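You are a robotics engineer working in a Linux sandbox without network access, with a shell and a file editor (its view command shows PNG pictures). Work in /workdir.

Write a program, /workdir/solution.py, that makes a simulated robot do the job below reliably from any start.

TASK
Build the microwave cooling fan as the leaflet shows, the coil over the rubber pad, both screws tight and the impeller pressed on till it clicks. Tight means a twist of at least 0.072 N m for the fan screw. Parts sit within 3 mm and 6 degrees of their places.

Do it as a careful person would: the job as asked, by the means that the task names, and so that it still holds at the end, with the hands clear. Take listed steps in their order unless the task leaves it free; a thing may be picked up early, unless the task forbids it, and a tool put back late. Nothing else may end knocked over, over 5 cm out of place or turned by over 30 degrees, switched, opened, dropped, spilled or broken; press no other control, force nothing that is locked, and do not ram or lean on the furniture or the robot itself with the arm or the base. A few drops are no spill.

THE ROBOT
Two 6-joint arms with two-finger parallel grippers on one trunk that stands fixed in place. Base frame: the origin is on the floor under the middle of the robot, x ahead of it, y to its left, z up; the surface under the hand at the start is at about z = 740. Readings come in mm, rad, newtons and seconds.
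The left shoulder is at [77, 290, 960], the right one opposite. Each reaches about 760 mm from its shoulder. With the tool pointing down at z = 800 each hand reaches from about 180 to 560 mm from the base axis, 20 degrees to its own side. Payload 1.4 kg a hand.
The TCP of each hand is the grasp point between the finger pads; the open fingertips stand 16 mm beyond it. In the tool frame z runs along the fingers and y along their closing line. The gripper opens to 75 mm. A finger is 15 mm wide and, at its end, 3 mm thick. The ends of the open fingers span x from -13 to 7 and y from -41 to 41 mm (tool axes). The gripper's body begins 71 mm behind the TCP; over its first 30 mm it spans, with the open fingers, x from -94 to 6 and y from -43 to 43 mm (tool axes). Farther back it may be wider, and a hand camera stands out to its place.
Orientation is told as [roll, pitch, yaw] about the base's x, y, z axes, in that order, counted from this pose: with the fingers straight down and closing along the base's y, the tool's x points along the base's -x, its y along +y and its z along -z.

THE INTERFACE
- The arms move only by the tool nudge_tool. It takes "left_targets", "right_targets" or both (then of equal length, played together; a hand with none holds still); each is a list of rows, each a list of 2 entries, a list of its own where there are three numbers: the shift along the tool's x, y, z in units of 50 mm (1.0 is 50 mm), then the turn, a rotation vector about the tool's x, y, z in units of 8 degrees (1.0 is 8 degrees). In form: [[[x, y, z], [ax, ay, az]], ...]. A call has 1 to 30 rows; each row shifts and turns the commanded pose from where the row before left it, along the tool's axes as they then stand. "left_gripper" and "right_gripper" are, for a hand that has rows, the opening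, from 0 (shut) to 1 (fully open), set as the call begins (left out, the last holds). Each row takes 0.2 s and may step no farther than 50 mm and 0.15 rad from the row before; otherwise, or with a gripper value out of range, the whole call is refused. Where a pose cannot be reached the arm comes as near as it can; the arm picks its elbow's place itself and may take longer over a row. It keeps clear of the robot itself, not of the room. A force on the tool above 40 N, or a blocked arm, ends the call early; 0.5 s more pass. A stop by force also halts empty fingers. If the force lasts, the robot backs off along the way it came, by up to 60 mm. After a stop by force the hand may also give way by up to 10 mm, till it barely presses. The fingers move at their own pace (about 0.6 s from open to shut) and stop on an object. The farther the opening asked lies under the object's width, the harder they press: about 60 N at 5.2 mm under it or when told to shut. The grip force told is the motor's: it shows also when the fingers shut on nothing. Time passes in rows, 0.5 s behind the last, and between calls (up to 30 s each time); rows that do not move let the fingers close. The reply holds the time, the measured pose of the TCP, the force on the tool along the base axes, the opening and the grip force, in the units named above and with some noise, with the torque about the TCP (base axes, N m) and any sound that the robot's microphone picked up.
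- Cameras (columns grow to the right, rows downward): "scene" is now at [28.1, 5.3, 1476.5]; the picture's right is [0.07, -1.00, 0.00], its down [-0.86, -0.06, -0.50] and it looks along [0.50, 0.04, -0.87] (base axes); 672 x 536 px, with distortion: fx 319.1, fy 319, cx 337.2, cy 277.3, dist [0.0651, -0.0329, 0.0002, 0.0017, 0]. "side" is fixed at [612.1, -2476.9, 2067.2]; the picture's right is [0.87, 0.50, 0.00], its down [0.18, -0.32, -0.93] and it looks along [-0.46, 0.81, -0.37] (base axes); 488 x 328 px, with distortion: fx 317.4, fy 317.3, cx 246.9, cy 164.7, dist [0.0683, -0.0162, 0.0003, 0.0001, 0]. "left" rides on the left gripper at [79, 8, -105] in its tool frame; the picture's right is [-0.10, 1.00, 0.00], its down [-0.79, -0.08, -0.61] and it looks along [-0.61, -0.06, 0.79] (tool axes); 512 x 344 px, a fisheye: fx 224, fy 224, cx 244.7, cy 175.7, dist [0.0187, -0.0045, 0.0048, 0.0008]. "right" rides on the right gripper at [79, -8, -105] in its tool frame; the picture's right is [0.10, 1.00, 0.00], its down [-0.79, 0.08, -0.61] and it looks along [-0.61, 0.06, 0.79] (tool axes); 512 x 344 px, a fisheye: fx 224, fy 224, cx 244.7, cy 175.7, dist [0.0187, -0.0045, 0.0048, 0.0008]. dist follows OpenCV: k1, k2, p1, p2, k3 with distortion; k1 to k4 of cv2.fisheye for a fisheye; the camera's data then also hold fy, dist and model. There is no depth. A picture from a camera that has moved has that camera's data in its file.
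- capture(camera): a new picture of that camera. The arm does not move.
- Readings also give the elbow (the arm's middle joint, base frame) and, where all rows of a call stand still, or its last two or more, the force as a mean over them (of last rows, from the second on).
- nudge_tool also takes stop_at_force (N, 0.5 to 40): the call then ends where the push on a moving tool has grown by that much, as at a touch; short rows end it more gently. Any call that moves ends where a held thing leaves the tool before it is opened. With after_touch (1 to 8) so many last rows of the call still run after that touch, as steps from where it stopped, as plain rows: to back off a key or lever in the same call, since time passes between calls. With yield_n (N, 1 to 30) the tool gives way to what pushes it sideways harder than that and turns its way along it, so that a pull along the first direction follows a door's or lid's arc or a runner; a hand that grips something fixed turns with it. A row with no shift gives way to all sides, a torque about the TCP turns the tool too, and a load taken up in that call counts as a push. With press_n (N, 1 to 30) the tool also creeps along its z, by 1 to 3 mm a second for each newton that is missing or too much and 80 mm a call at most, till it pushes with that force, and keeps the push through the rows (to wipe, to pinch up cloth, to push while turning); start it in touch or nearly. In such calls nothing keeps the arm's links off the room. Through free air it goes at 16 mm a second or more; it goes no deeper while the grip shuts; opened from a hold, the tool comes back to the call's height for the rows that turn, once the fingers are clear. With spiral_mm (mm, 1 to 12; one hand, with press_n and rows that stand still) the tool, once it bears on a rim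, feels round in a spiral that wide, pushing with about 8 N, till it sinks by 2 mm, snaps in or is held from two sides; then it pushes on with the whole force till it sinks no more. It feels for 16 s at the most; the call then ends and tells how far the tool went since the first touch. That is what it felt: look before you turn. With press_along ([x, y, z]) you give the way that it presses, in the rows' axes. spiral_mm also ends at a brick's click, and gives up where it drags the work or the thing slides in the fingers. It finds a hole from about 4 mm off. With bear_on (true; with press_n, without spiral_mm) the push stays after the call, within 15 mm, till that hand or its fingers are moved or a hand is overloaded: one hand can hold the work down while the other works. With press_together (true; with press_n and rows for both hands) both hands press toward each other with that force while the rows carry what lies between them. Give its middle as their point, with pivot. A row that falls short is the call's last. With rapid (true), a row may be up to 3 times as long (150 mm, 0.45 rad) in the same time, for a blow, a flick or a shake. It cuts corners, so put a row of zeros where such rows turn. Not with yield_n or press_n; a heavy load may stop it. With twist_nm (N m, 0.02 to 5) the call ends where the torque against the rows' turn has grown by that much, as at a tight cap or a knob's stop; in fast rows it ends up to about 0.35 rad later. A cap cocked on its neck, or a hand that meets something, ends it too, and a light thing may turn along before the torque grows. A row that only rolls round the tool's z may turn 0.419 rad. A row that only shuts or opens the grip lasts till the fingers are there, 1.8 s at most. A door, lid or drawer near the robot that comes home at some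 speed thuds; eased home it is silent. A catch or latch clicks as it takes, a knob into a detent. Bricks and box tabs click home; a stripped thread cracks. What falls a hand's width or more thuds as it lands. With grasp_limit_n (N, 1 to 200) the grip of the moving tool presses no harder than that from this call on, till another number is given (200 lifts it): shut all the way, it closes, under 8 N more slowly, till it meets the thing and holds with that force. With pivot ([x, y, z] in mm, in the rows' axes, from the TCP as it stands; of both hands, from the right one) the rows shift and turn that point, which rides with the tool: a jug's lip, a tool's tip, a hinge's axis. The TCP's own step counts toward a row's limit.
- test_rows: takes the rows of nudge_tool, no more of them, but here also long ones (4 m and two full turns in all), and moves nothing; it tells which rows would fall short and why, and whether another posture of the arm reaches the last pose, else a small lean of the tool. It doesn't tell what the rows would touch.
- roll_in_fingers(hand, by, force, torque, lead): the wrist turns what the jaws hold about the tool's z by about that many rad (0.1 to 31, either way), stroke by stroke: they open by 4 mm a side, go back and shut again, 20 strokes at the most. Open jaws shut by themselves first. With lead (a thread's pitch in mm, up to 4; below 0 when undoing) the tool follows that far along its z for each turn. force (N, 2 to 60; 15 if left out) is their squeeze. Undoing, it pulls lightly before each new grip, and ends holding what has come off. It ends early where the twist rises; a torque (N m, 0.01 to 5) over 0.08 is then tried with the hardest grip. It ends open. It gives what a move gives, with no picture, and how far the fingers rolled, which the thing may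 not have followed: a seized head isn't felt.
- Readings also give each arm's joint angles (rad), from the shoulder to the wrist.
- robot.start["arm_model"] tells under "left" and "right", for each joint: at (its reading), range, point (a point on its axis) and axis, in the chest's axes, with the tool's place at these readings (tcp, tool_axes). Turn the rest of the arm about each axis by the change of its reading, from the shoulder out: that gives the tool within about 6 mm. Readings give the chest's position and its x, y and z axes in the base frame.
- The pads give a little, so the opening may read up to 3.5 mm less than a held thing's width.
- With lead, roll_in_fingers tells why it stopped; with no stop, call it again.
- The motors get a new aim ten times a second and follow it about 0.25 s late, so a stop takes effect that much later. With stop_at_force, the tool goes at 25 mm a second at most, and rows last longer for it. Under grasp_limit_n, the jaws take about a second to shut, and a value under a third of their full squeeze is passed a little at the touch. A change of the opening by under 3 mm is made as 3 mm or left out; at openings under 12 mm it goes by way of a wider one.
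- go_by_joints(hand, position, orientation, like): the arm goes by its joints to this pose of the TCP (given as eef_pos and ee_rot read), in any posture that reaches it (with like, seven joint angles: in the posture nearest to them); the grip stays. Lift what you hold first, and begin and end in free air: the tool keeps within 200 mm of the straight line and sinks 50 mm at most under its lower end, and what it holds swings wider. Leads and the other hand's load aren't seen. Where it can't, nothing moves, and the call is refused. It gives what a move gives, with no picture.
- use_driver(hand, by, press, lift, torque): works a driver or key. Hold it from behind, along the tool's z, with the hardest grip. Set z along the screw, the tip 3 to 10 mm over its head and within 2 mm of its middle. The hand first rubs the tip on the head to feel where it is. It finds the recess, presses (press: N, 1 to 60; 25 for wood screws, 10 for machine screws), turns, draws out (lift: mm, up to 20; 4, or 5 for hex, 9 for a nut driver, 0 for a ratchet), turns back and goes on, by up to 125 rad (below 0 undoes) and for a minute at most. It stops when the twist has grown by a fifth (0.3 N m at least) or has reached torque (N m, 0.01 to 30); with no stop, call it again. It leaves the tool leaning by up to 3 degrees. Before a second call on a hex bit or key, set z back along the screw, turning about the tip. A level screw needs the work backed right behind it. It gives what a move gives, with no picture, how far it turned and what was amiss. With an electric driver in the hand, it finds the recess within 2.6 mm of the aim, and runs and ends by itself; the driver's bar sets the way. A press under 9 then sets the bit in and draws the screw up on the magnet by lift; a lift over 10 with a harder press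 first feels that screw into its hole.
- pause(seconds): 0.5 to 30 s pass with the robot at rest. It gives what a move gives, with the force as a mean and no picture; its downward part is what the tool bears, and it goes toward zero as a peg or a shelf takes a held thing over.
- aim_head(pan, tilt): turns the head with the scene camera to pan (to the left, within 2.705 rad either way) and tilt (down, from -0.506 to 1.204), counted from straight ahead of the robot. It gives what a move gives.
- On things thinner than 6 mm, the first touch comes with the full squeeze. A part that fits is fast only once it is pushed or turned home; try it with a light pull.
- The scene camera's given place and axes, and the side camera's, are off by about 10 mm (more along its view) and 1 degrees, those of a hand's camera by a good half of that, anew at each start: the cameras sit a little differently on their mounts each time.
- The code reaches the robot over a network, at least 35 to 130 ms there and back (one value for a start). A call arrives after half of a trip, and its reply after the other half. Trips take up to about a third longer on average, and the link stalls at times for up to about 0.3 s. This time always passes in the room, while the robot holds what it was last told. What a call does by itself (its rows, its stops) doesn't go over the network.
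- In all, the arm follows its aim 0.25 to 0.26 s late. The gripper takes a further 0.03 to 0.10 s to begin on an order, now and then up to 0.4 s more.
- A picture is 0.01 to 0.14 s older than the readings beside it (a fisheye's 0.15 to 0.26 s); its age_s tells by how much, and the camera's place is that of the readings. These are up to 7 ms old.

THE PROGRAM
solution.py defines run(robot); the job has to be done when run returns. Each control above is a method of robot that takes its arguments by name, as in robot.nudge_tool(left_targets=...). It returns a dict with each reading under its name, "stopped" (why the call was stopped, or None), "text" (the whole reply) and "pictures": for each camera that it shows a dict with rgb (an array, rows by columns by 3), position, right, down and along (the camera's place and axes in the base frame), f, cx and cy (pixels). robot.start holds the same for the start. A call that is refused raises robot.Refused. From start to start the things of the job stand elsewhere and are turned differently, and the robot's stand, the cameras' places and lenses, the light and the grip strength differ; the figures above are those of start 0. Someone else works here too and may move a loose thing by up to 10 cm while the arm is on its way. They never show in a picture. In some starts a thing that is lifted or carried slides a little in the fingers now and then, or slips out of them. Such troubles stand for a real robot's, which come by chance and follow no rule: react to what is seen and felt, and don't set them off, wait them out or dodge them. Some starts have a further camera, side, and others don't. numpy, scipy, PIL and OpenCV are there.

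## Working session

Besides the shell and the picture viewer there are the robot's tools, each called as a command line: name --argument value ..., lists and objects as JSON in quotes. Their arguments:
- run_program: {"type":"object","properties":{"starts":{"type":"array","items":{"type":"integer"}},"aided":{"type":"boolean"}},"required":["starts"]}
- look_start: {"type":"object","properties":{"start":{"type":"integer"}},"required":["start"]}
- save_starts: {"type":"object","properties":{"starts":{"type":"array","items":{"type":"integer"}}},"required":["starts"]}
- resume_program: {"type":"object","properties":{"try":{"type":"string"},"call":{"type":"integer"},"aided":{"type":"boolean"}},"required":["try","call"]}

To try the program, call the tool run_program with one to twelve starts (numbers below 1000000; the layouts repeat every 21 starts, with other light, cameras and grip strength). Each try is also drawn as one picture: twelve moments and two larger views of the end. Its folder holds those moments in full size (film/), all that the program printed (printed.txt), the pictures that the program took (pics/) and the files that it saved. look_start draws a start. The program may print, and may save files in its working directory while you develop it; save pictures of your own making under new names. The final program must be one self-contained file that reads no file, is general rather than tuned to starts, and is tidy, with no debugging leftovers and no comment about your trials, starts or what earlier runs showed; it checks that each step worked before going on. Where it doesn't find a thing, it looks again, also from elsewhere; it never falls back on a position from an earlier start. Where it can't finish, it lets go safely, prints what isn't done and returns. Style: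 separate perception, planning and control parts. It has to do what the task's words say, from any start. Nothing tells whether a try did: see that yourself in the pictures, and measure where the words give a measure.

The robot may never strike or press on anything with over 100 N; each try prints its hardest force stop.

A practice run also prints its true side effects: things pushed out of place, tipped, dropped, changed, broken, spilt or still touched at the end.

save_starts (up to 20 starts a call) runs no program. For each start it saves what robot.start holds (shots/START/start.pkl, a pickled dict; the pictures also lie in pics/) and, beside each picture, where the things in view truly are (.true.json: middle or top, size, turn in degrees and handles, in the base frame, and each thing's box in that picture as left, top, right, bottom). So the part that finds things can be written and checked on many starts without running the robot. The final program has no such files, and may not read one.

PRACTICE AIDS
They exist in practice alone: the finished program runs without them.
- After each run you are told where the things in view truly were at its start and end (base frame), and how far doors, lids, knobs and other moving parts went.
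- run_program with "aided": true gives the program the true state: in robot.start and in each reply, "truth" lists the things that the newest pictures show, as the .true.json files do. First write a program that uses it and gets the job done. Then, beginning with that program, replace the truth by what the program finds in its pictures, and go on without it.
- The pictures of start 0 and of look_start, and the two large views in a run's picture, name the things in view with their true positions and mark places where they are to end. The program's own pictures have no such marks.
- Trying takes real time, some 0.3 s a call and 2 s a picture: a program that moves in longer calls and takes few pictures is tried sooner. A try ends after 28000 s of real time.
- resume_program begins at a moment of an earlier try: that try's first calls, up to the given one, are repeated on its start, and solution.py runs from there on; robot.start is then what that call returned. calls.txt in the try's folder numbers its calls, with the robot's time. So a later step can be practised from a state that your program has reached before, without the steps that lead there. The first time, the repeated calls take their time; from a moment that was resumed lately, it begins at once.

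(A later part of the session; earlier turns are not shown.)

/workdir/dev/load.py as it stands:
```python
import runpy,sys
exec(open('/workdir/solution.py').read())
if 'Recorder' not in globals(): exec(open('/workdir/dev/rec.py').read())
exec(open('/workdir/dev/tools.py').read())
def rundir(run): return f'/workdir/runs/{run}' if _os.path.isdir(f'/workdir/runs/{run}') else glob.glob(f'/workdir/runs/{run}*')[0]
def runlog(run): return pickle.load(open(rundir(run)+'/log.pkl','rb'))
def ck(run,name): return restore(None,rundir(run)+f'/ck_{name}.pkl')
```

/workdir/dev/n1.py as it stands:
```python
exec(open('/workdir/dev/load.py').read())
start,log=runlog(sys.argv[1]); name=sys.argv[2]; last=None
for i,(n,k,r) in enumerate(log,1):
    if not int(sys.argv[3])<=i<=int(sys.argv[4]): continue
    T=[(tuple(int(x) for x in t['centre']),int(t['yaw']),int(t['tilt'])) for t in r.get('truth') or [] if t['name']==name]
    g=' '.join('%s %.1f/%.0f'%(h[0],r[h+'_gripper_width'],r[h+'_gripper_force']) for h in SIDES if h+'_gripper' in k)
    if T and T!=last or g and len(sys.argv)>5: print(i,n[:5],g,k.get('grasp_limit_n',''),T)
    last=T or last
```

run_program --starts '[336,342,348,350,354,338,344,341,347,351,353]' --aided true

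```text
start 336: the program ran to its end; ended at 1446 s after 862 calls; force stops 0; side effects: none; picture: runs/029_start336/film.png
truly, at the start (base frame, mm): fan base middle [529.0, -91.0, 776.0], turned 88.0 degrees; rubber grommet middle [321.0, -45.0, 745.0], turned 178.0 degrees; brass spacer middle [433.0, -152.0, 745.0], turned -34.0 degrees; brass spacer middle [373.0, 146.0, 745.0], turned -84.0 degrees; rubber grommet middle [701.0, 143.0, 745.0], turned 179.0 degrees; brass spacer middle [384.0, -315.0, 745.0], turned 168.0 degrees; brass spacer middle [383.0, 16.0, 745.0], turned 168.0 degrees; flat bearing bridge middle [427.0, -80.0, 744.0], turned 115.0 degrees; fan rotor middle [355.0, -276.0, 781.0], turned -178.0 degrees; fan stator middle [508.0, 253.0, 754.0], turned 85.0 degrees; blue bearing bridge middle [346.0, -117.0, 746.0], turned 45.0 degrees; fan impeller middle [564.0, -348.0, 753.0], turned -85.0 degrees; fan screw block middle [442.0, -350.0, 748.0], turned -90.0 degrees; stator rest middle [496.0, 160.0, 745.0], turned -90.0 degrees; green screwdriver middle [525.0, -462.0, 755.0], turned -18.0 degrees; rotor block middle [552.0, 40.0, 749.0], turned -90.0 degrees
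truly, at the end (base frame, mm): fan base middle [480.0, -97.0, 776.0], turned 55.0 degrees; rubber grommet middle [469.0, -116.0, 757.0], turned 144.0 degrees; brass spacer middle [469.0, -117.0, 775.0], turned 175.0 degrees; brass spacer middle [495.0, -80.0, 803.0], turned -78.0 degrees; rubber grommet middle [495.0, -79.0, 757.0], turned 91.0 degrees; brass spacer middle [495.0, -79.0, 775.0], turned -176.0 degrees; brass spacer middle [469.0, -116.0, 803.0], turned 155.0 degrees; flat bearing bridge middle [481.0, -98.0, 766.0], turned 56.0 degrees; fan rotor middle [481.0, -97.0, 799.0], turned 28.0 degrees; fan stator middle [470.0, -90.0, 789.0], turned 55.0 degrees; blue bearing bridge middle [482.0, -97.0, 814.0], turned 55.0 degrees; thrust collar middle [482.0, -97.0, 825.0], turned -111.0 degrees; fan impeller middle [482.0, -96.0, 844.0], turned 23.0 degrees; fan screw middle [469.0, -117.0, 811.0], turned 176.0 degrees; fan screw middle [494.0, -80.0, 811.0], turned 16.0 degrees; fan screw block middle [442.0, -350.0, 748.0], turned -90.0 degrees
Trouble: the right arm does not reach there.
Trouble: the right hand has lost its hold.
The fan is built.

start 342: the program ran to its end; ended at 1385 s after 809 calls; force stops 0; side effects: none; picture: runs/029_start342/film.png
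truly, at the start (base frame, mm): fan base middle [529.0, 38.0, 776.0], turned -24.0 degrees; rubber grommet middle [691.0, 188.0, 745.0], turned -86.0 degrees; brass spacer middle [386.0, 259.0, 745.0], turned 47.0 degrees; rubber grommet middle [479.0, -89.0, 745.0], turned -68.0 degrees; brass spacer middle [515.0, 193.0, 745.0], turned -155.0 degrees; brass spacer middle [410.0, 164.0, 745.0], turned 124.0 degrees; flat bearing bridge middle [437.0, 333.0, 744.0], turned 130.0 degrees; fan rotor middle [365.0, 148.0, 781.0], turned -178.0 degrees; fan stator middle [485.0, 429.0, 754.0], turned 54.0 degrees; blue bearing bridge middle [579.0, -94.0, 746.0], turned -169.0 degrees; fan impeller middle [627.0, -215.0, 753.0], turned 14.0 degrees; fan screw middle [408.0, -109.0, 743.0], turned -92.0 degrees; fan screw middle [397.0, 39.0, 743.0], turned 145.0 degrees; green screwdriver middle [483.0, -351.0, 755.0], turned 5.0 degrees; stator rest middle [546.0, 310.0, 745.0], turned -90.0 degrees; rotor block middle [602.0, 190.0, 749.0], turned -90.0 degrees
truly, at the end (base frame, mm): fan base middle [485.0, 92.0, 776.0], turned -49.0 degrees; rubber grommet middle [498.0, 73.0, 757.0], turned -150.0 degrees; brass spacer middle [498.0, 73.0, 775.0], turned -71.0 degrees; flat bearing bridge middle [483.0, 90.0, 766.0], turned 131.0 degrees; fan rotor middle [483.0, 90.0, 799.0], turned 144.0 degrees; fan stator middle [494.0, 99.0, 789.0], turned -49.0 degrees; blue bearing bridge middle [483.0, 90.0, 814.0], turned -49.0 degrees; thrust collar middle [483.0, 90.0, 825.0], turned 63.0 degrees; fan impeller middle [482.0, 92.0, 844.0], turned 80.0 degrees; fan screw middle [469.0, 107.0, 811.0], turned -161.0 degrees; fan screw middle [498.0, 73.0, 811.0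], turned -99.0 degrees; green screwdriver middle [483.0, -351.0, 755.0], turned 5.0 degrees; stator rest middle [546.0, 310.0, 745.0], turned -90.0 degrees; fan screw block middle [492.0, -200.0, 748.0], turned -90.0 degrees
Trouble: the grommet is not where it was.
The fan is built.

start 348: the program ran to its end; ended at 1343 s after 763 calls; force stops 0; side effects: none; picture: runs/029_start348/film.png
truly, at the start (base frame, mm): fan base middle [545.0, 30.0, 776.0], turned 90.0 degrees; rubber grommet middle [436.0, 234.0, 745.0], turned -117.0 degrees; brass spacer middle [428.0, 64.0, 745.0], turned 97.0 degrees; brass spacer middle [433.0, 14.0, 745.0], turned 6.0 degrees; rubber grommet middle [642.0, 80.0, 745.0], turned -162.0 degrees; brass spacer middle [347.0, 48.0, 745.0], turned -143.0 degrees; brass spacer middle [324.0, 407.0, 745.0], turned 155.0 degrees; flat bearing bridge middle [397.0, 154.0, 744.0], turned -119.0 degrees; fan rotor middle [489.0, 380.0, 781.0], turned -173.0 degrees; fan stator middle [343.0, 255.0, 754.0], turned 79.0 degrees; blue bearing bridge middle [566.0, -274.0, 746.0], turned 31.0 degrees; thrust collar middle [282.0, -151.0, 745.0], turned 128.0 degrees; fan impeller middle [556.0, -128.0, 753.0], turned 52.0 degrees; fan screw middle [383.0, 56.0, 743.0], turned -178.0 degrees; fan screw middle [375.0, -157.0, 744.0], turned 16.0 degrees; stator rest middle [496.0, 310.0, 745.0], turned -90.0 degrees
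truly, at the end (base frame, mm): fan base middle [516.0, 73.0, 776.0], turned 85.0 degrees; rubber grommet middle [516.0, 51.0, 757.0], turned -118.0 degrees; brass spacer middle [517.0, 51.0, 775.0], turned 84.0 degrees; brass spacer middle [521.0, 96.0, 803.0], turned -51.0 degrees; rubber grommet middle [521.0, 96.0, 757.0], turned 140.0 degrees; brass spacer middle [516.0, 51.0, 803.0], turned -117.0 degrees; brass spacer middle [521.0, 96.0, 775.0], turned -60.0 degrees; flat bearing bridge middle [518.0, 73.0, 766.0], turned 85.0 degrees; fan rotor middle [519.0, 73.0, 799.0], turned 153.0 degrees; fan stator middle [505.0, 74.0, 789.0], turned 85.0 degrees; blue bearing bridge middle [519.0, 73.0, 814.0], turned 86.0 degrees; thrust collar middle [519.0, 73.0, 825.0], turned 129.0 degrees; fan impeller middle [518.0, 74.0, 844.0], turned 77.0 degrees; fan screw middle [521.0, 95.0, 811.0], turned 9.0 degrees; green screwdriver middle [454.0, -353.0, 755.0], turned 7.0 degrees; stator rest middle [496.0, 310.0, 745.0], turned -90.0 degrees
Trouble: the screw is not where it was.
The fan is built.

start 350: the program ran to its end; ended at 1622 s after 906 calls; force stops 0; side effects: none; picture: runs/029_start350/film.png
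truly, at the start (base frame, mm): fan base middle [547.0, -111.0, 776.0], turned 10.0 degrees; rubber grommet middle [323.0, 77.0, 745.0], turned -97.0 degrees; brass spacer middle [306.0, 217.0, 745.0], turned -35.0 degrees; brass spacer middle [353.0, -228.0, 745.0], turned 97.0 degrees; rubber grommet middle [434.0, 179.0, 745.0], turned -16.0 degrees; brass spacer middle [305.0, -2.0, 745.0], turned -108.0 degrees; flat bearing bridge middle [362.0, -125.0, 744.0], turned -133.0 degrees; fan rotor middle [345.0, 166.0, 781.0], turned -59.0 degrees; fan stator middle [424.0, 77.0, 755.0], turned 54.0 degrees; blue bearing bridge middle [418.0, -265.0, 746.0], turned -21.0 degrees; thrust collar middle [425.0, -81.0, 745.0], turned 127.0 degrees; fan impeller middle [548.0, -315.0, 753.0], turned 117.0 degrees; fan screw middle [339.0, -275.0, 744.0], turned 16.0 degrees; stator rest middle [394.0, 26.0, 745.0], turned -100.0 degrees; fan screw block middle [442.0, -350.0, 748.0], turned -90.0 degrees; rotor block middle [552.0, 40.0, 749.0], turned -90.0 degrees
truly, at the end (base frame, mm): fan base middle [501.0, -159.0, 776.0], turned 17.0 degrees; rubber grommet middle [480.0, -169.0, 757.0], turned 112.0 degrees; brass spacer middle [480.0, -168.0, 803.0], turned -109.0 degrees; brass spacer middle [480.0, -169.0, 775.0], turned -67.0 degrees; brass spacer middle [523.0, -155.0, 803.0], turned -117.0 degrees; flat bearing bridge middle [501.0, -163.0, 766.0], turned -163.0 degrees; fan rotor middle [501.0, -162.0, 799.0], turned -16.0 degrees; fan stator middle [497.0, -148.0, 789.0], turned 17.0 degrees; blue bearing bridge middle [501.0, -163.0, 814.0], turned 17.0 degrees; thrust collar middle [501.0, -162.0, 825.0], turned -69.0 degrees; fan impeller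 middle [499.0, -162.0, 844.0], turned 122.0 degrees; fan screw middle [480.0, -168.0, 811.0], turned -45.0 degrees; fan screw block middle [442.0, -350.0, 748.0], turned -90.0 degrees; green screwdriver middle [525.0, -497.0, 755.0], turned 0.0 degrees
Trouble: the right hand has lost its hold.
The fan is built.

start 354: the program ran to its end; ended at 1074 s after 556 calls; force stops 0; side effects: none; picture: runs/029_start354/film.png
truly, at the start (base frame, mm): fan base middle [545.0, 25.0, 776.0], turned -179.0 degrees; rubber grommet middle [622.0, 241.0, 745.0], turned -59.0 degrees; brass spacer middle [302.0, 235.0, 745.0], turned -171.0 degrees; rubber grommet middle [302.0, 187.0, 745.0], turned -136.0 degrees; brass spacer middle [396.0, 59.0, 745.0], turned 83.0 degrees; brass spacer middle [387.0, 150.0, 745.0], turned -84.0 degrees; flat bearing bridge middle [322.0, 299.0, 744.0], turned -60.0 degrees; fan rotor middle [440.0, 127.0, 781.0], turned -130.0 degrees; fan stator middle [419.0, 253.0, 754.0], turned 72.0 degrees; blue bearing bridge middle [319.0, 120.0, 746.0], turned 167.0 degrees; thrust collar middle [442.0, 15.0, 745.0], turned -124.0 degrees; fan impeller middle [321.0, -101.0, 753.0], turned 8.0 degrees; fan screw block middle [442.0, -150.0, 748.0], turned -90.0 degrees; green screwdriver middle [507.0, -262.0, 755.0], turned -19.0 degrees; rotor block middle [552.0, 240.0, 749.0], turned -90.0 degrees; stator rest middle [496.0, 360.0, 745.0], turned -90.0 degrees
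truly, at the end (base frame, mm): fan base middle [541.0, 115.0, 776.0], turned 128.0 degrees; brass spacer middle [493.0, -155.0, 745.0], turned -63.0 degrees; rubber grommet middle [557.0, 99.0, 757.0], turned -20.0 degrees; brass spacer middle [557.0, 99.0, 775.0], turned 117.0 degrees; flat bearing bridge middle [543.0, 117.0, 766.0], turned -52.0 degrees; fan rotor middle [407.0, 183.0, 754.0], turned 60.0 degrees; fan stator middle [419.0, 253.0, 754.0], turned 72.0 degrees; blue bearing bridge middle [319.0, 120.0, 746.0], turned 167.0 degrees; thrust collar middle [442.0, 15.0, 745.0], turned -124.0 degrees; fan impeller middle [321.0, -101.0, 753.0], turned 8.0 degrees; fan screw middle [446.0, -52.0, 744.0], turned 127.0 degrees; stator rest middle [496.0, 360.0, 745.0], turned -90.0 degrees; green screwdriver middle [507.0, -262.0, 755.0], turned -19.0 degrees; fan screw block middle [442.0, -150.0, 748.0], turned -90.0 degrees; rotor block middle [552.0, 240.0, 749.0], turned -90.0 degrees
Trouble: the base is not where it was.
Trouble: the fingers do not come down round the spacer.
Trouble: the rotor is not where it was.
Trouble: the rotor is not where it was.
Trouble: the rotor is not where it was.
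Trouble: no rotor lies within reach.
Trouble: no rotor lies within reach.
Trouble: no rotor lies within reach.
Trouble: no rotor lies within reach.
Trouble: no rotor lies within reach.
Trouble: no rotor lies within reach.
Trouble: no rotor lies within reach.
Trouble: no rotor lies within reach.
Trouble: no rotor lies within reach.
Given up, as no rotor lies within reach. Not done: fit the rotor; fit the stator; fit the spacer; fit the spacer; fit the blue bridge; fit the screw; fit the screw; tighten a screw; tighten a screw; fit the collar; fit the impeller.

start 338: the program ran to its end; ended at 1598 s after 943 calls; force stops 0; side effects: none; picture: runs/029_start338/film.png
truly, at the start (base frame, mm): fan base middle [528.0, -120.0, 776.0], turned 75.0 degrees; rubber grommet middle [412.0, -14.0, 745.0], turned -179.0 degrees; brass spacer middle [381.0, -130.0, 745.0], turned 8.0 degrees; brass spacer middle [479.0, 84.0, 745.0], turned -156.0 degrees; brass spacer middle [424.0, -120.0, 745.0], turned 161.0 degrees; flat bearing bridge middle [352.0, 19.0, 744.0], turned -178.0 degrees; fan rotor middle [466.0, 155.0, 781.0], turned 77.0 degrees; fan stator middle [381.0, 238.0, 754.0], turned -5.0 degrees; blue bearing bridge middle [641.0, -70.0, 746.0], turned -64.0 degrees; thrust collar middle [349.0, -39.0, 745.0], turned 50.0 degrees; fan impeller middle [597.0, -295.0, 753.0], turned -63.0 degrees; fan screw middle [407.0, -173.0, 744.0], turned 132.0 degrees; stator rest middle [546.0, 210.0, 745.0], turned -90.0 degrees; fan screw block middle [492.0, -300.0, 748.0], turned -90.0 degrees; rotor block middle [602.0, 90.0, 749.0], turned -90.0 degrees; green screwdriver middle [491.0, -437.0, 755.0], turned -22.0 degrees
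truly, at the end (base frame, mm): fan base middle [529.0, -120.0, 776.0], turned 75.0 degrees; rubber grommet middle [525.0, -143.0, 757.0], turned 160.0 degrees; brass spacer middle [538.0, -99.0, 775.0], turned 34.0 degrees; brass spacer middle [525.0, -143.0, 803.0], turned -142.0 degrees; rubber grommet middle [538.0, -99.0, 757.0], turned -27.0 degrees; brass spacer middle [526.0, -143.0, 775.0], turned 146.0 degrees; brass spacer middle [537.0, -99.0, 803.0], turned -174.0 degrees; flat bearing bridge middle [531.0, -121.0, 766.0], turned -105.0 degrees; fan rotor middle [532.0, -121.0, 799.0], turned 103.0 degrees; fan stator middle [518.0, -117.0, 789.0], turned 75.0 degrees; blue bearing bridge middle [532.0, -121.0, 814.0], turned 75.0 degrees; thrust collar middle [532.0, -121.0, 825.0], turned -108.0 degrees; fan impeller middle [534.0, -120.0, 844.0], turned -34.0 degrees; fan screw middle [537.0, -99.0, 811.0], turned -62.0 degrees; fan screw middle [525.0, -143.0, 811.0], turned -147.0 degrees; green screwdriver middle [491.0, -437.0, 755.0], turned -22.0 degrees
Trouble: the rotor does not go onto the flat bridge.
The fan is built.

start 344: the program ran to its end; ended at 1543 s after 881 calls; force stops 0; side effects: none; picture: runs/029_start344/film.png
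truly, at the start (base frame, mm): fan base middle [494.0, 92.0, 776.0], turned 107.0 degrees; rubber grommet middle [548.0, 333.0, 745.0], turned 27.0 degrees; brass spacer middle [394.0, 91.0, 745.0], turned -130.0 degrees; rubber grommet middle [347.0, 336.0, 745.0], turned -120.0 degrees; flat bearing bridge middle [398.0, 422.0, 744.0], turned -120.0 degrees; fan rotor middle [341.0, 132.0, 781.0], turned 48.0 degrees; fan stator middle [447.0, 247.0, 754.0], turned -54.0 degrees; blue bearing bridge middle [650.0, -6.0, 746.0], turned 22.0 degrees; thrust collar middle [436.0, 318.0, 745.0], turned -153.0 degrees; fan impeller middle [614.0, -117.0, 753.0], turned 81.0 degrees; fan screw block middle [492.0, -100.0, 748.0], turned -90.0 degrees; rotor block middle [602.0, 290.0, 749.0], turned -90.0 degrees; stator rest middle [546.0, 410.0, 745.0], turned -90.0 degrees; green screwdriver middle [488.0, -248.0, 755.0], turned 9.0 degrees
truly, at the end (base frame, mm): fan base middle [483.0, 97.0, 776.0], turned 111.0 degrees; brass spacer middle [494.0, 77.0, 775.0], turned -146.0 degrees; rubber grommet middle [494.0, 77.0, 757.0], turned -174.0 degrees; flat bearing bridge middle [485.0, 98.0, 766.0], turned 111.0 degrees; fan rotor middle [486.0, 98.0, 799.0], turned -142.0 degrees; fan stator middle [472.0, 93.0, 789.0], turned 111.0 degrees; blue bearing bridge middle [486.0, 98.0, 814.0], turned 111.0 degrees; thrust collar middle [486.0, 98.0, 825.0], turned -176.0 degrees; fan impeller middle [485.0, 99.0, 844.0], turned 97.0 degrees; fan screw middle [493.0, 77.0, 811.0], turned 136.0 degrees; green screwdriver middle [488.0, -248.0, 755.0], turned 9.0 degrees; stator rest middle [546.0, 410.0, 745.0], turned -90.0 degrees
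The fan is built.

start 341: the program ran to its end; ended at 1399 s after 796 calls; force stops 0; side effects: none; picture: runs/029_start341/film.png
truly, at the start (base frame, mm): fan base middle [362.0, -56.0, 776.0], turned 51.0 degrees; rubber grommet middle [605.0, 45.0, 745.0], turned -8.0 degrees; brass spacer middle [549.0, -170.0, 745.0], turned -168.0 degrees; brass spacer middle [559.0, 126.0, 745.0], turned 35.0 degrees; rubber grommet middle [518.0, -79.0, 745.0], turned -172.0 degrees; brass spacer middle [581.0, -62.0, 745.0], turned 124.0 degrees; flat bearing bridge middle [594.0, 218.0, 744.0], turned 95.0 degrees; fan rotor middle [513.0, 160.0, 781.0], turned 43.0 degrees; fan stator middle [496.0, 28.0, 754.0], turned 73.0 degrees; blue bearing bridge middle [254.0, -133.0, 746.0], turned 23.0 degrees; thrust collar middle [602.0, -135.0, 745.0], turned -158.0 degrees; fan impeller middle [379.0, -261.0, 753.0], turned -4.0 degrees; fan screw middle [308.0, 70.0, 744.0], turned 134.0 degrees; fan screw middle [209.0, -100.0, 743.0], turned -153.0 degrees; green screwdriver middle [268.0, -320.0, 755.0], turned -54.0 degrees; fan screw block middle [277.0, -206.0, 748.0], turned -135.0 degrees
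truly, at the end (base frame, mm): fan base middle [362.0, -56.0, 776.0], turned 51.0 degrees; brass spacer middle [350.0, -75.0, 803.0], turned -174.0 degrees; rubber grommet middle [350.0, -75.0, 757.0], turned -170.0 degrees; brass spacer middle [350.0, -75.0, 775.0], turned 55.0 degrees; flat bearing bridge middle [364.0, -57.0, 766.0], turned 51.0 degrees; fan rotor middle [364.0, -57.0, 799.0], turned 17.0 degrees; fan stator middle [353.0, -48.0, 789.0], turned 51.0 degrees; blue bearing bridge middle [364.0, -58.0, 814.0], turned 51.0 degrees; thrust collar middle [364.0, -58.0, 825.0], turned -71.0 degrees; fan impeller middle [366.0, -57.0, 844.0], turned -15.0 degrees; fan screw middle [350.0, -75.0, 811.0], turned 11.0 degrees; fan screw middle [378.0, -40.0, 811.0], turned -136.0 degrees; green screwdriver middle [268.0, -320.0, 755.0], turned -54.0 degrees; fan screw block middle [277.0, -206.0, 748.0], turned -135.0 degrees
Trouble: the spacer is not where it was.
Trouble: the blue bridge does not go onto the base.
The fan is built.

start 347: the program ran to its end; ended at 1533 s after 925 calls; force stops 3, the hardest at 40 N; side effects: none; picture: runs/029_start347/film.png
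truly, at the start (base frame, mm): fan base middle [341.0, 111.0, 776.0], turned 6.0 degrees; rubber grommet middle [514.0, 247.0, 745.0], turned -45.0 degrees; brass spacer middle [266.0, -97.0, 745.0], turned 13.0 degrees; brass spacer middle [462.0, 84.0, 745.0], turned 152.0 degrees; rubber grommet middle [377.0, 3.0, 745.0], turned -102.0 degrees; brass spacer middle [534.0, 127.0, 745.0], turned 6.0 degrees; brass spacer middle [194.0, 207.0, 745.0], turned -71.0 degrees; flat bearing bridge middle [332.0, 247.0, 744.0], turned -139.0 degrees; fan rotor middle [214.0, 311.0, 781.0], turned 121.0 degrees; fan stator middle [325.0, 467.0, 754.0], turned -12.0 degrees; blue bearing bridge middle [539.0, 66.0, 746.0], turned -31.0 degrees; thrust collar middle [208.0, 19.0, 745.0], turned 150.0 degrees; fan impeller middle [494.0, -123.0, 753.0], turned -87.0 degrees; fan screw middle [265.0, -38.0, 744.0], turned 50.0 degrees; fan screw block middle [342.0, -150.0, 748.0], turned -90.0 degrees; stator rest middle [396.0, 360.0, 745.0], turned -90.0 degrees
truly, at the end (base frame, mm): fan base middle [341.0, 111.0, 776.0], turned 6.0 degrees; rubber grommet middle [364.0, 111.0, 757.0], turned 105.0 degrees; flat bearing bridge middle [341.0, 108.0, 766.0], turned -174.0 degrees; fan rotor middle [341.0, 108.0, 799.0], turned 96.0 degrees; fan stator middle [339.0, 122.0, 789.0], turned 6.0 degrees; blue bearing bridge middle [342.0, 108.0, 814.0], turned 6.0 degrees; thrust collar middle [341.0, 108.0, 825.0], turned -1.0 degrees; fan impeller middle [343.0, 108.0, 844.0], turned -55.0 degrees; fan screw middle [364.0, 111.0, 811.0], turned 45.0 degrees; fan screw middle [319.0, 106.0, 811.0], turned 85.0 degrees; green screwdriver middle [309.0, -280.0, 755.0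], turned -10.0 degrees; stator rest middle [396.0, 360.0, 745.0], turned -90.0 degrees; rotor block middle [452.0, 240.0, 749.0], turned -90.0 degrees; fan screw block middle [342.0, -150.0, 748.0], turned -90.0 degrees
Trouble: the fingers do not come down round the spacer.
Trouble: the left arm was stopped: stopped in row 1 (left hand): the force on the tool passed its limit at 40 N (the readings are from after the stop); the commanded pose is now the measured one.
Trouble: the fingers do not come down round the spacer.
Trouble: the left arm was stopped: stopped in row 3 (left hand): the force on the tool passed its limit at 40 N (the readings are from after the stop); the commanded pose is now the measured one.
Trouble: the left arm was stopped: stopped in row 4 (left hand): the force on the tool passed its limit at 40 N (the readings are from after the stop); the commanded pose is now the measured one.
Trouble: the left hand has lost its hold.
The fan is built.

start 351: the program ran to its end; ended at 1125 s after 669 calls; force stops 0; side effects: none; picture: runs/029_start351/film.png
truly, at the start (base frame, mm): fan base middle [421.0, -202.0, 776.0], turned 89.0 degrees; rubber grommet middle [382.0, 60.0, 745.0], turned -59.0 degrees; brass spacer middle [401.0, -69.0, 745.0], turned -39.0 degrees; brass spacer middle [496.0, -9.0, 745.0], turned 55.0 degrees; rubber grommet middle [312.0, -53.0, 745.0], turned 153.0 degrees; brass spacer middle [363.0, -64.0, 745.0], turned 146.0 degrees; flat bearing bridge middle [297.0, 77.0, 744.0], turned 20.0 degrees; fan rotor middle [408.0, 121.0, 781.0], turned 163.0 degrees; fan stator middle [448.0, 266.0, 754.0], turned 151.0 degrees; blue bearing bridge middle [288.0, -284.0, 746.0], turned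 -113.0 degrees; thrust collar middle [314.0, -111.0, 745.0], turned -89.0 degrees; fan impeller middle [581.0, -279.0, 753.0], turned -2.0 degrees; fan screw block middle [442.0, -350.0, 748.0], turned -90.0 degrees; stator rest middle [496.0, 160.0, 745.0], turned -90.0 degrees; rotor block middle [552.0, 40.0, 749.0], turned -90.0 degrees; green screwdriver middle [445.0, -480.0, 755.0], turned 14.0 degrees
truly, at the end (base frame, mm): fan base middle [421.0, -202.0, 776.0], turned 89.0 degrees; rubber grommet middle [424.0, -179.0, 757.0], turned 76.0 degrees; rubber grommet middle [423.0, -225.0, 757.0], turned -17.0 degrees; brass spacer middle [423.0, -225.0, 803.0], turned 20.0 degrees; brass spacer middle [424.0, -179.0, 775.0], turned 173.0 degrees; flat bearing bridge middle [423.0, -202.0, 766.0], turned 89.0 degrees; fan rotor middle [424.0, -202.0, 799.0], turned -142.0 degrees; fan stator middle [410.0, -202.0, 789.0], turned 89.0 degrees; blue bearing bridge middle [424.0, -202.0, 814.0], turned -91.0 degrees; thrust collar middle [424.0, -201.0, 825.0], turned 97.0 degrees; fan impeller middle [425.0, -203.0, 844.0], turned -84.0 degrees; fan screw middle [424.0, -180.0, 811.0], turned -174.0 degrees; fan screw middle [423.0, -225.0, 811.0], turned -102.0 degrees; green screwdriver middle [445.0, -480.0, 755.0], turned 14.0 degrees; fan screw block middle [442.0, -350.0, 748.0], turned -90.0 degrees; stator rest middle [496.0, 160.0, 745.0], turned -90.0 degrees
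The fan is built.

start 353: the program ran to its end; ended at 1305 s after 775 calls; force stops 0; side effects: none; picture: runs/029_start353/film.png
truly, at the start (base frame, mm): fan base middle [470.0, 100.0, 776.0], turned 3.0 degrees; rubber grommet middle [302.0, 170.0, 745.0], turned -12.0 degrees; brass spacer middle [329.0, 315.0, 745.0], turned -155.0 degrees; rubber grommet middle [584.0, 318.0, 745.0], turned 170.0 degrees; brass spacer middle [609.0, 188.0, 745.0], turned 179.0 degrees; brass spacer middle [390.0, -71.0, 745.0], turned -11.0 degrees; flat bearing bridge middle [451.0, 220.0, 744.0], turned 39.0 degrees; fan rotor middle [349.0, 131.0, 781.0], turned -26.0 degrees; fan stator middle [481.0, 377.0, 758.0], turned -118.0 degrees; blue bearing bridge middle [432.0, -6.0, 746.0], turned 149.0 degrees; thrust collar middle [302.0, 39.0, 745.0], turned 34.0 degrees; fan impeller middle [570.0, -132.0, 753.0], turned -162.0 degrees; fan screw middle [292.0, -3.0, 743.0], turned 161.0 degrees; stator rest middle [453.0, 337.0, 745.0], turned -75.0 degrees; fan screw block middle [442.0, -150.0, 748.0], turned -90.0 degrees; rotor block middle [552.0, 240.0, 749.0], turned -90.0 degrees
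truly, at the end (base frame, mm): fan base middle [470.0, 100.0, 776.0], turned 3.0 degrees; flat bearing bridge middle [471.0, 97.0, 766.0], turned 2.0 degrees; fan rotor middle [471.0, 97.0, 799.0], turned -48.0 degrees; fan stator middle [470.0, 111.0, 789.0], turned 2.0 degrees; blue bearing bridge middle [471.0, 97.0, 814.0], turned -176.0 degrees; thrust collar middle [471.0, 97.0, 825.0], turned 4.0 degrees; fan impeller middle [471.0, 95.0, 844.0], turned -132.0 degrees; fan screw middle [493.0, 98.0, 811.0], turned -103.0 degrees; fan screw middle [448.0, 96.0, 811.0], turned -134.0 degrees; stator rest middle [453.0, 337.0, 745.0], turned -75.0 degrees; green screwdriver middle [443.0, -303.0, 755.0], turned 15.0 degrees; rotor block middle [552.0, 240.0, 749.0], turned -90.0 degrees; fan screw block middle [442.0, -150.0, 748.0], turned -90.0 degrees
The fan is built.
```

```bash
cd /workdir; python dev/n1.py 029_start354 'fan rotor' 0 560 | cut -c1-120 | head -12; grep "PLAN\|TROUBLE\|NO FREE" runs/029_start354/say.txt | cut -c1-150 | head -20
```

```text
1 go_by   [((440, 127, 781), -130, 0)]
97 nudge   [((399, 172, 754), -143, 98)]
98 nudge   [((401, 171, 754), -137, 90)]
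221 nudge   [((402, 169, 756), -124, 81)]
222 nudge   [((402, 172, 754), -132, 90)]
223 nudge   [((403, 172, 755), -124, 86)]
224 nudge   [((403, 174, 753), -129, 90)]
230 nudge   [((404, 167, 758), -109, 71)]
232 nudge   [((400, 171, 754), -127, 90)]
233 nudge   [((401, 168, 756), -118, 82)]
234 nudge   [((400, 170, 754), -125, 90)]
235 nudge   [((400, 170, 754), -124, 89)]
[67] PLAN haul left cost 0.7 [ 6. 90.] tilt 0.40
[101] TROUBLE the base is not where it was
[110] PLAN drag screw right cost -0.6 [557.51 -77.95 743.58] tilt 0.40
[120] PLAN grommet left  cost 1.6 [313.59 180.52 745.21] tilt 0.50 0.50 J6 1.3 -0.8 bend 2.20 0.81 grip 18 askew -0.00
[143] PLAN grommet left  cost 1.3 [634.08 227.49 745.24] tilt 0.50 0.50 J6 0.2 1.2 bend 0.77 0.94 grip 18 askew -0.00
[175] PLAN flat bridge left  cost 1.9 [336.63 292.45 743.78] tilt 0.50 0.50 J6 1.2 0.6 bend 2.26 1.07 grip 18 askew -0.00
[196] PLAN spacer left  cost 1.5 [405.39  50.12 745.21] tilt 0.50 0.50 J6 1.2 -0.8 bend 1.52 0.78 grip 14 askew -0.00
[218] PLAN spacer left  cost 1.0 [397.14 141.09 745.59] tilt 0.30 0.30 J6 -1.6 -1.6 bend 1.72 0.73 grip 14 askew -0.00
[252] TROUBLE the fingers do not come down round the spacer
[255] PLAN spacer left  cost 1.0 [399.13 140.52 745.59] tilt 0.40 0.40 J6 1.3 1.7 bend 1.51 0.88 grip 14 askew -0.00
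[288] PLAN rotor left  cost 1.3 [450.31 116.79 781.15] tilt 0.50 0.50 J6 -1.3 -0.7 bend 1.39 0.91 grip 6 askew -0.00
[291] TROUBLE the rotor is not where it was
[299] PLAN rotor left  cost 1.4 [431.87 161.67 780.7 ] tilt 0.50 0.50 J6 1.0 -0.7 bend 1.70 0.91 grip 6 askew -0.00
[301] TROUBLE the rotor is not where it was
[309] PLAN rotor left  cost 1.5 [424.94 169.17 780.76] tilt 0.50 0.50 J6 -0.3 -0.7 bend 1.90 0.91 grip 6 askew -0.00
[311] TROUBLE the rotor is not where it was
[360] TROUBLE no rotor lies within reach
[384] TROUBLE no rotor lies within reach
[408] TROUBLE no rotor lies within reach
[432] TROUBLE no rotor lies within reach
```

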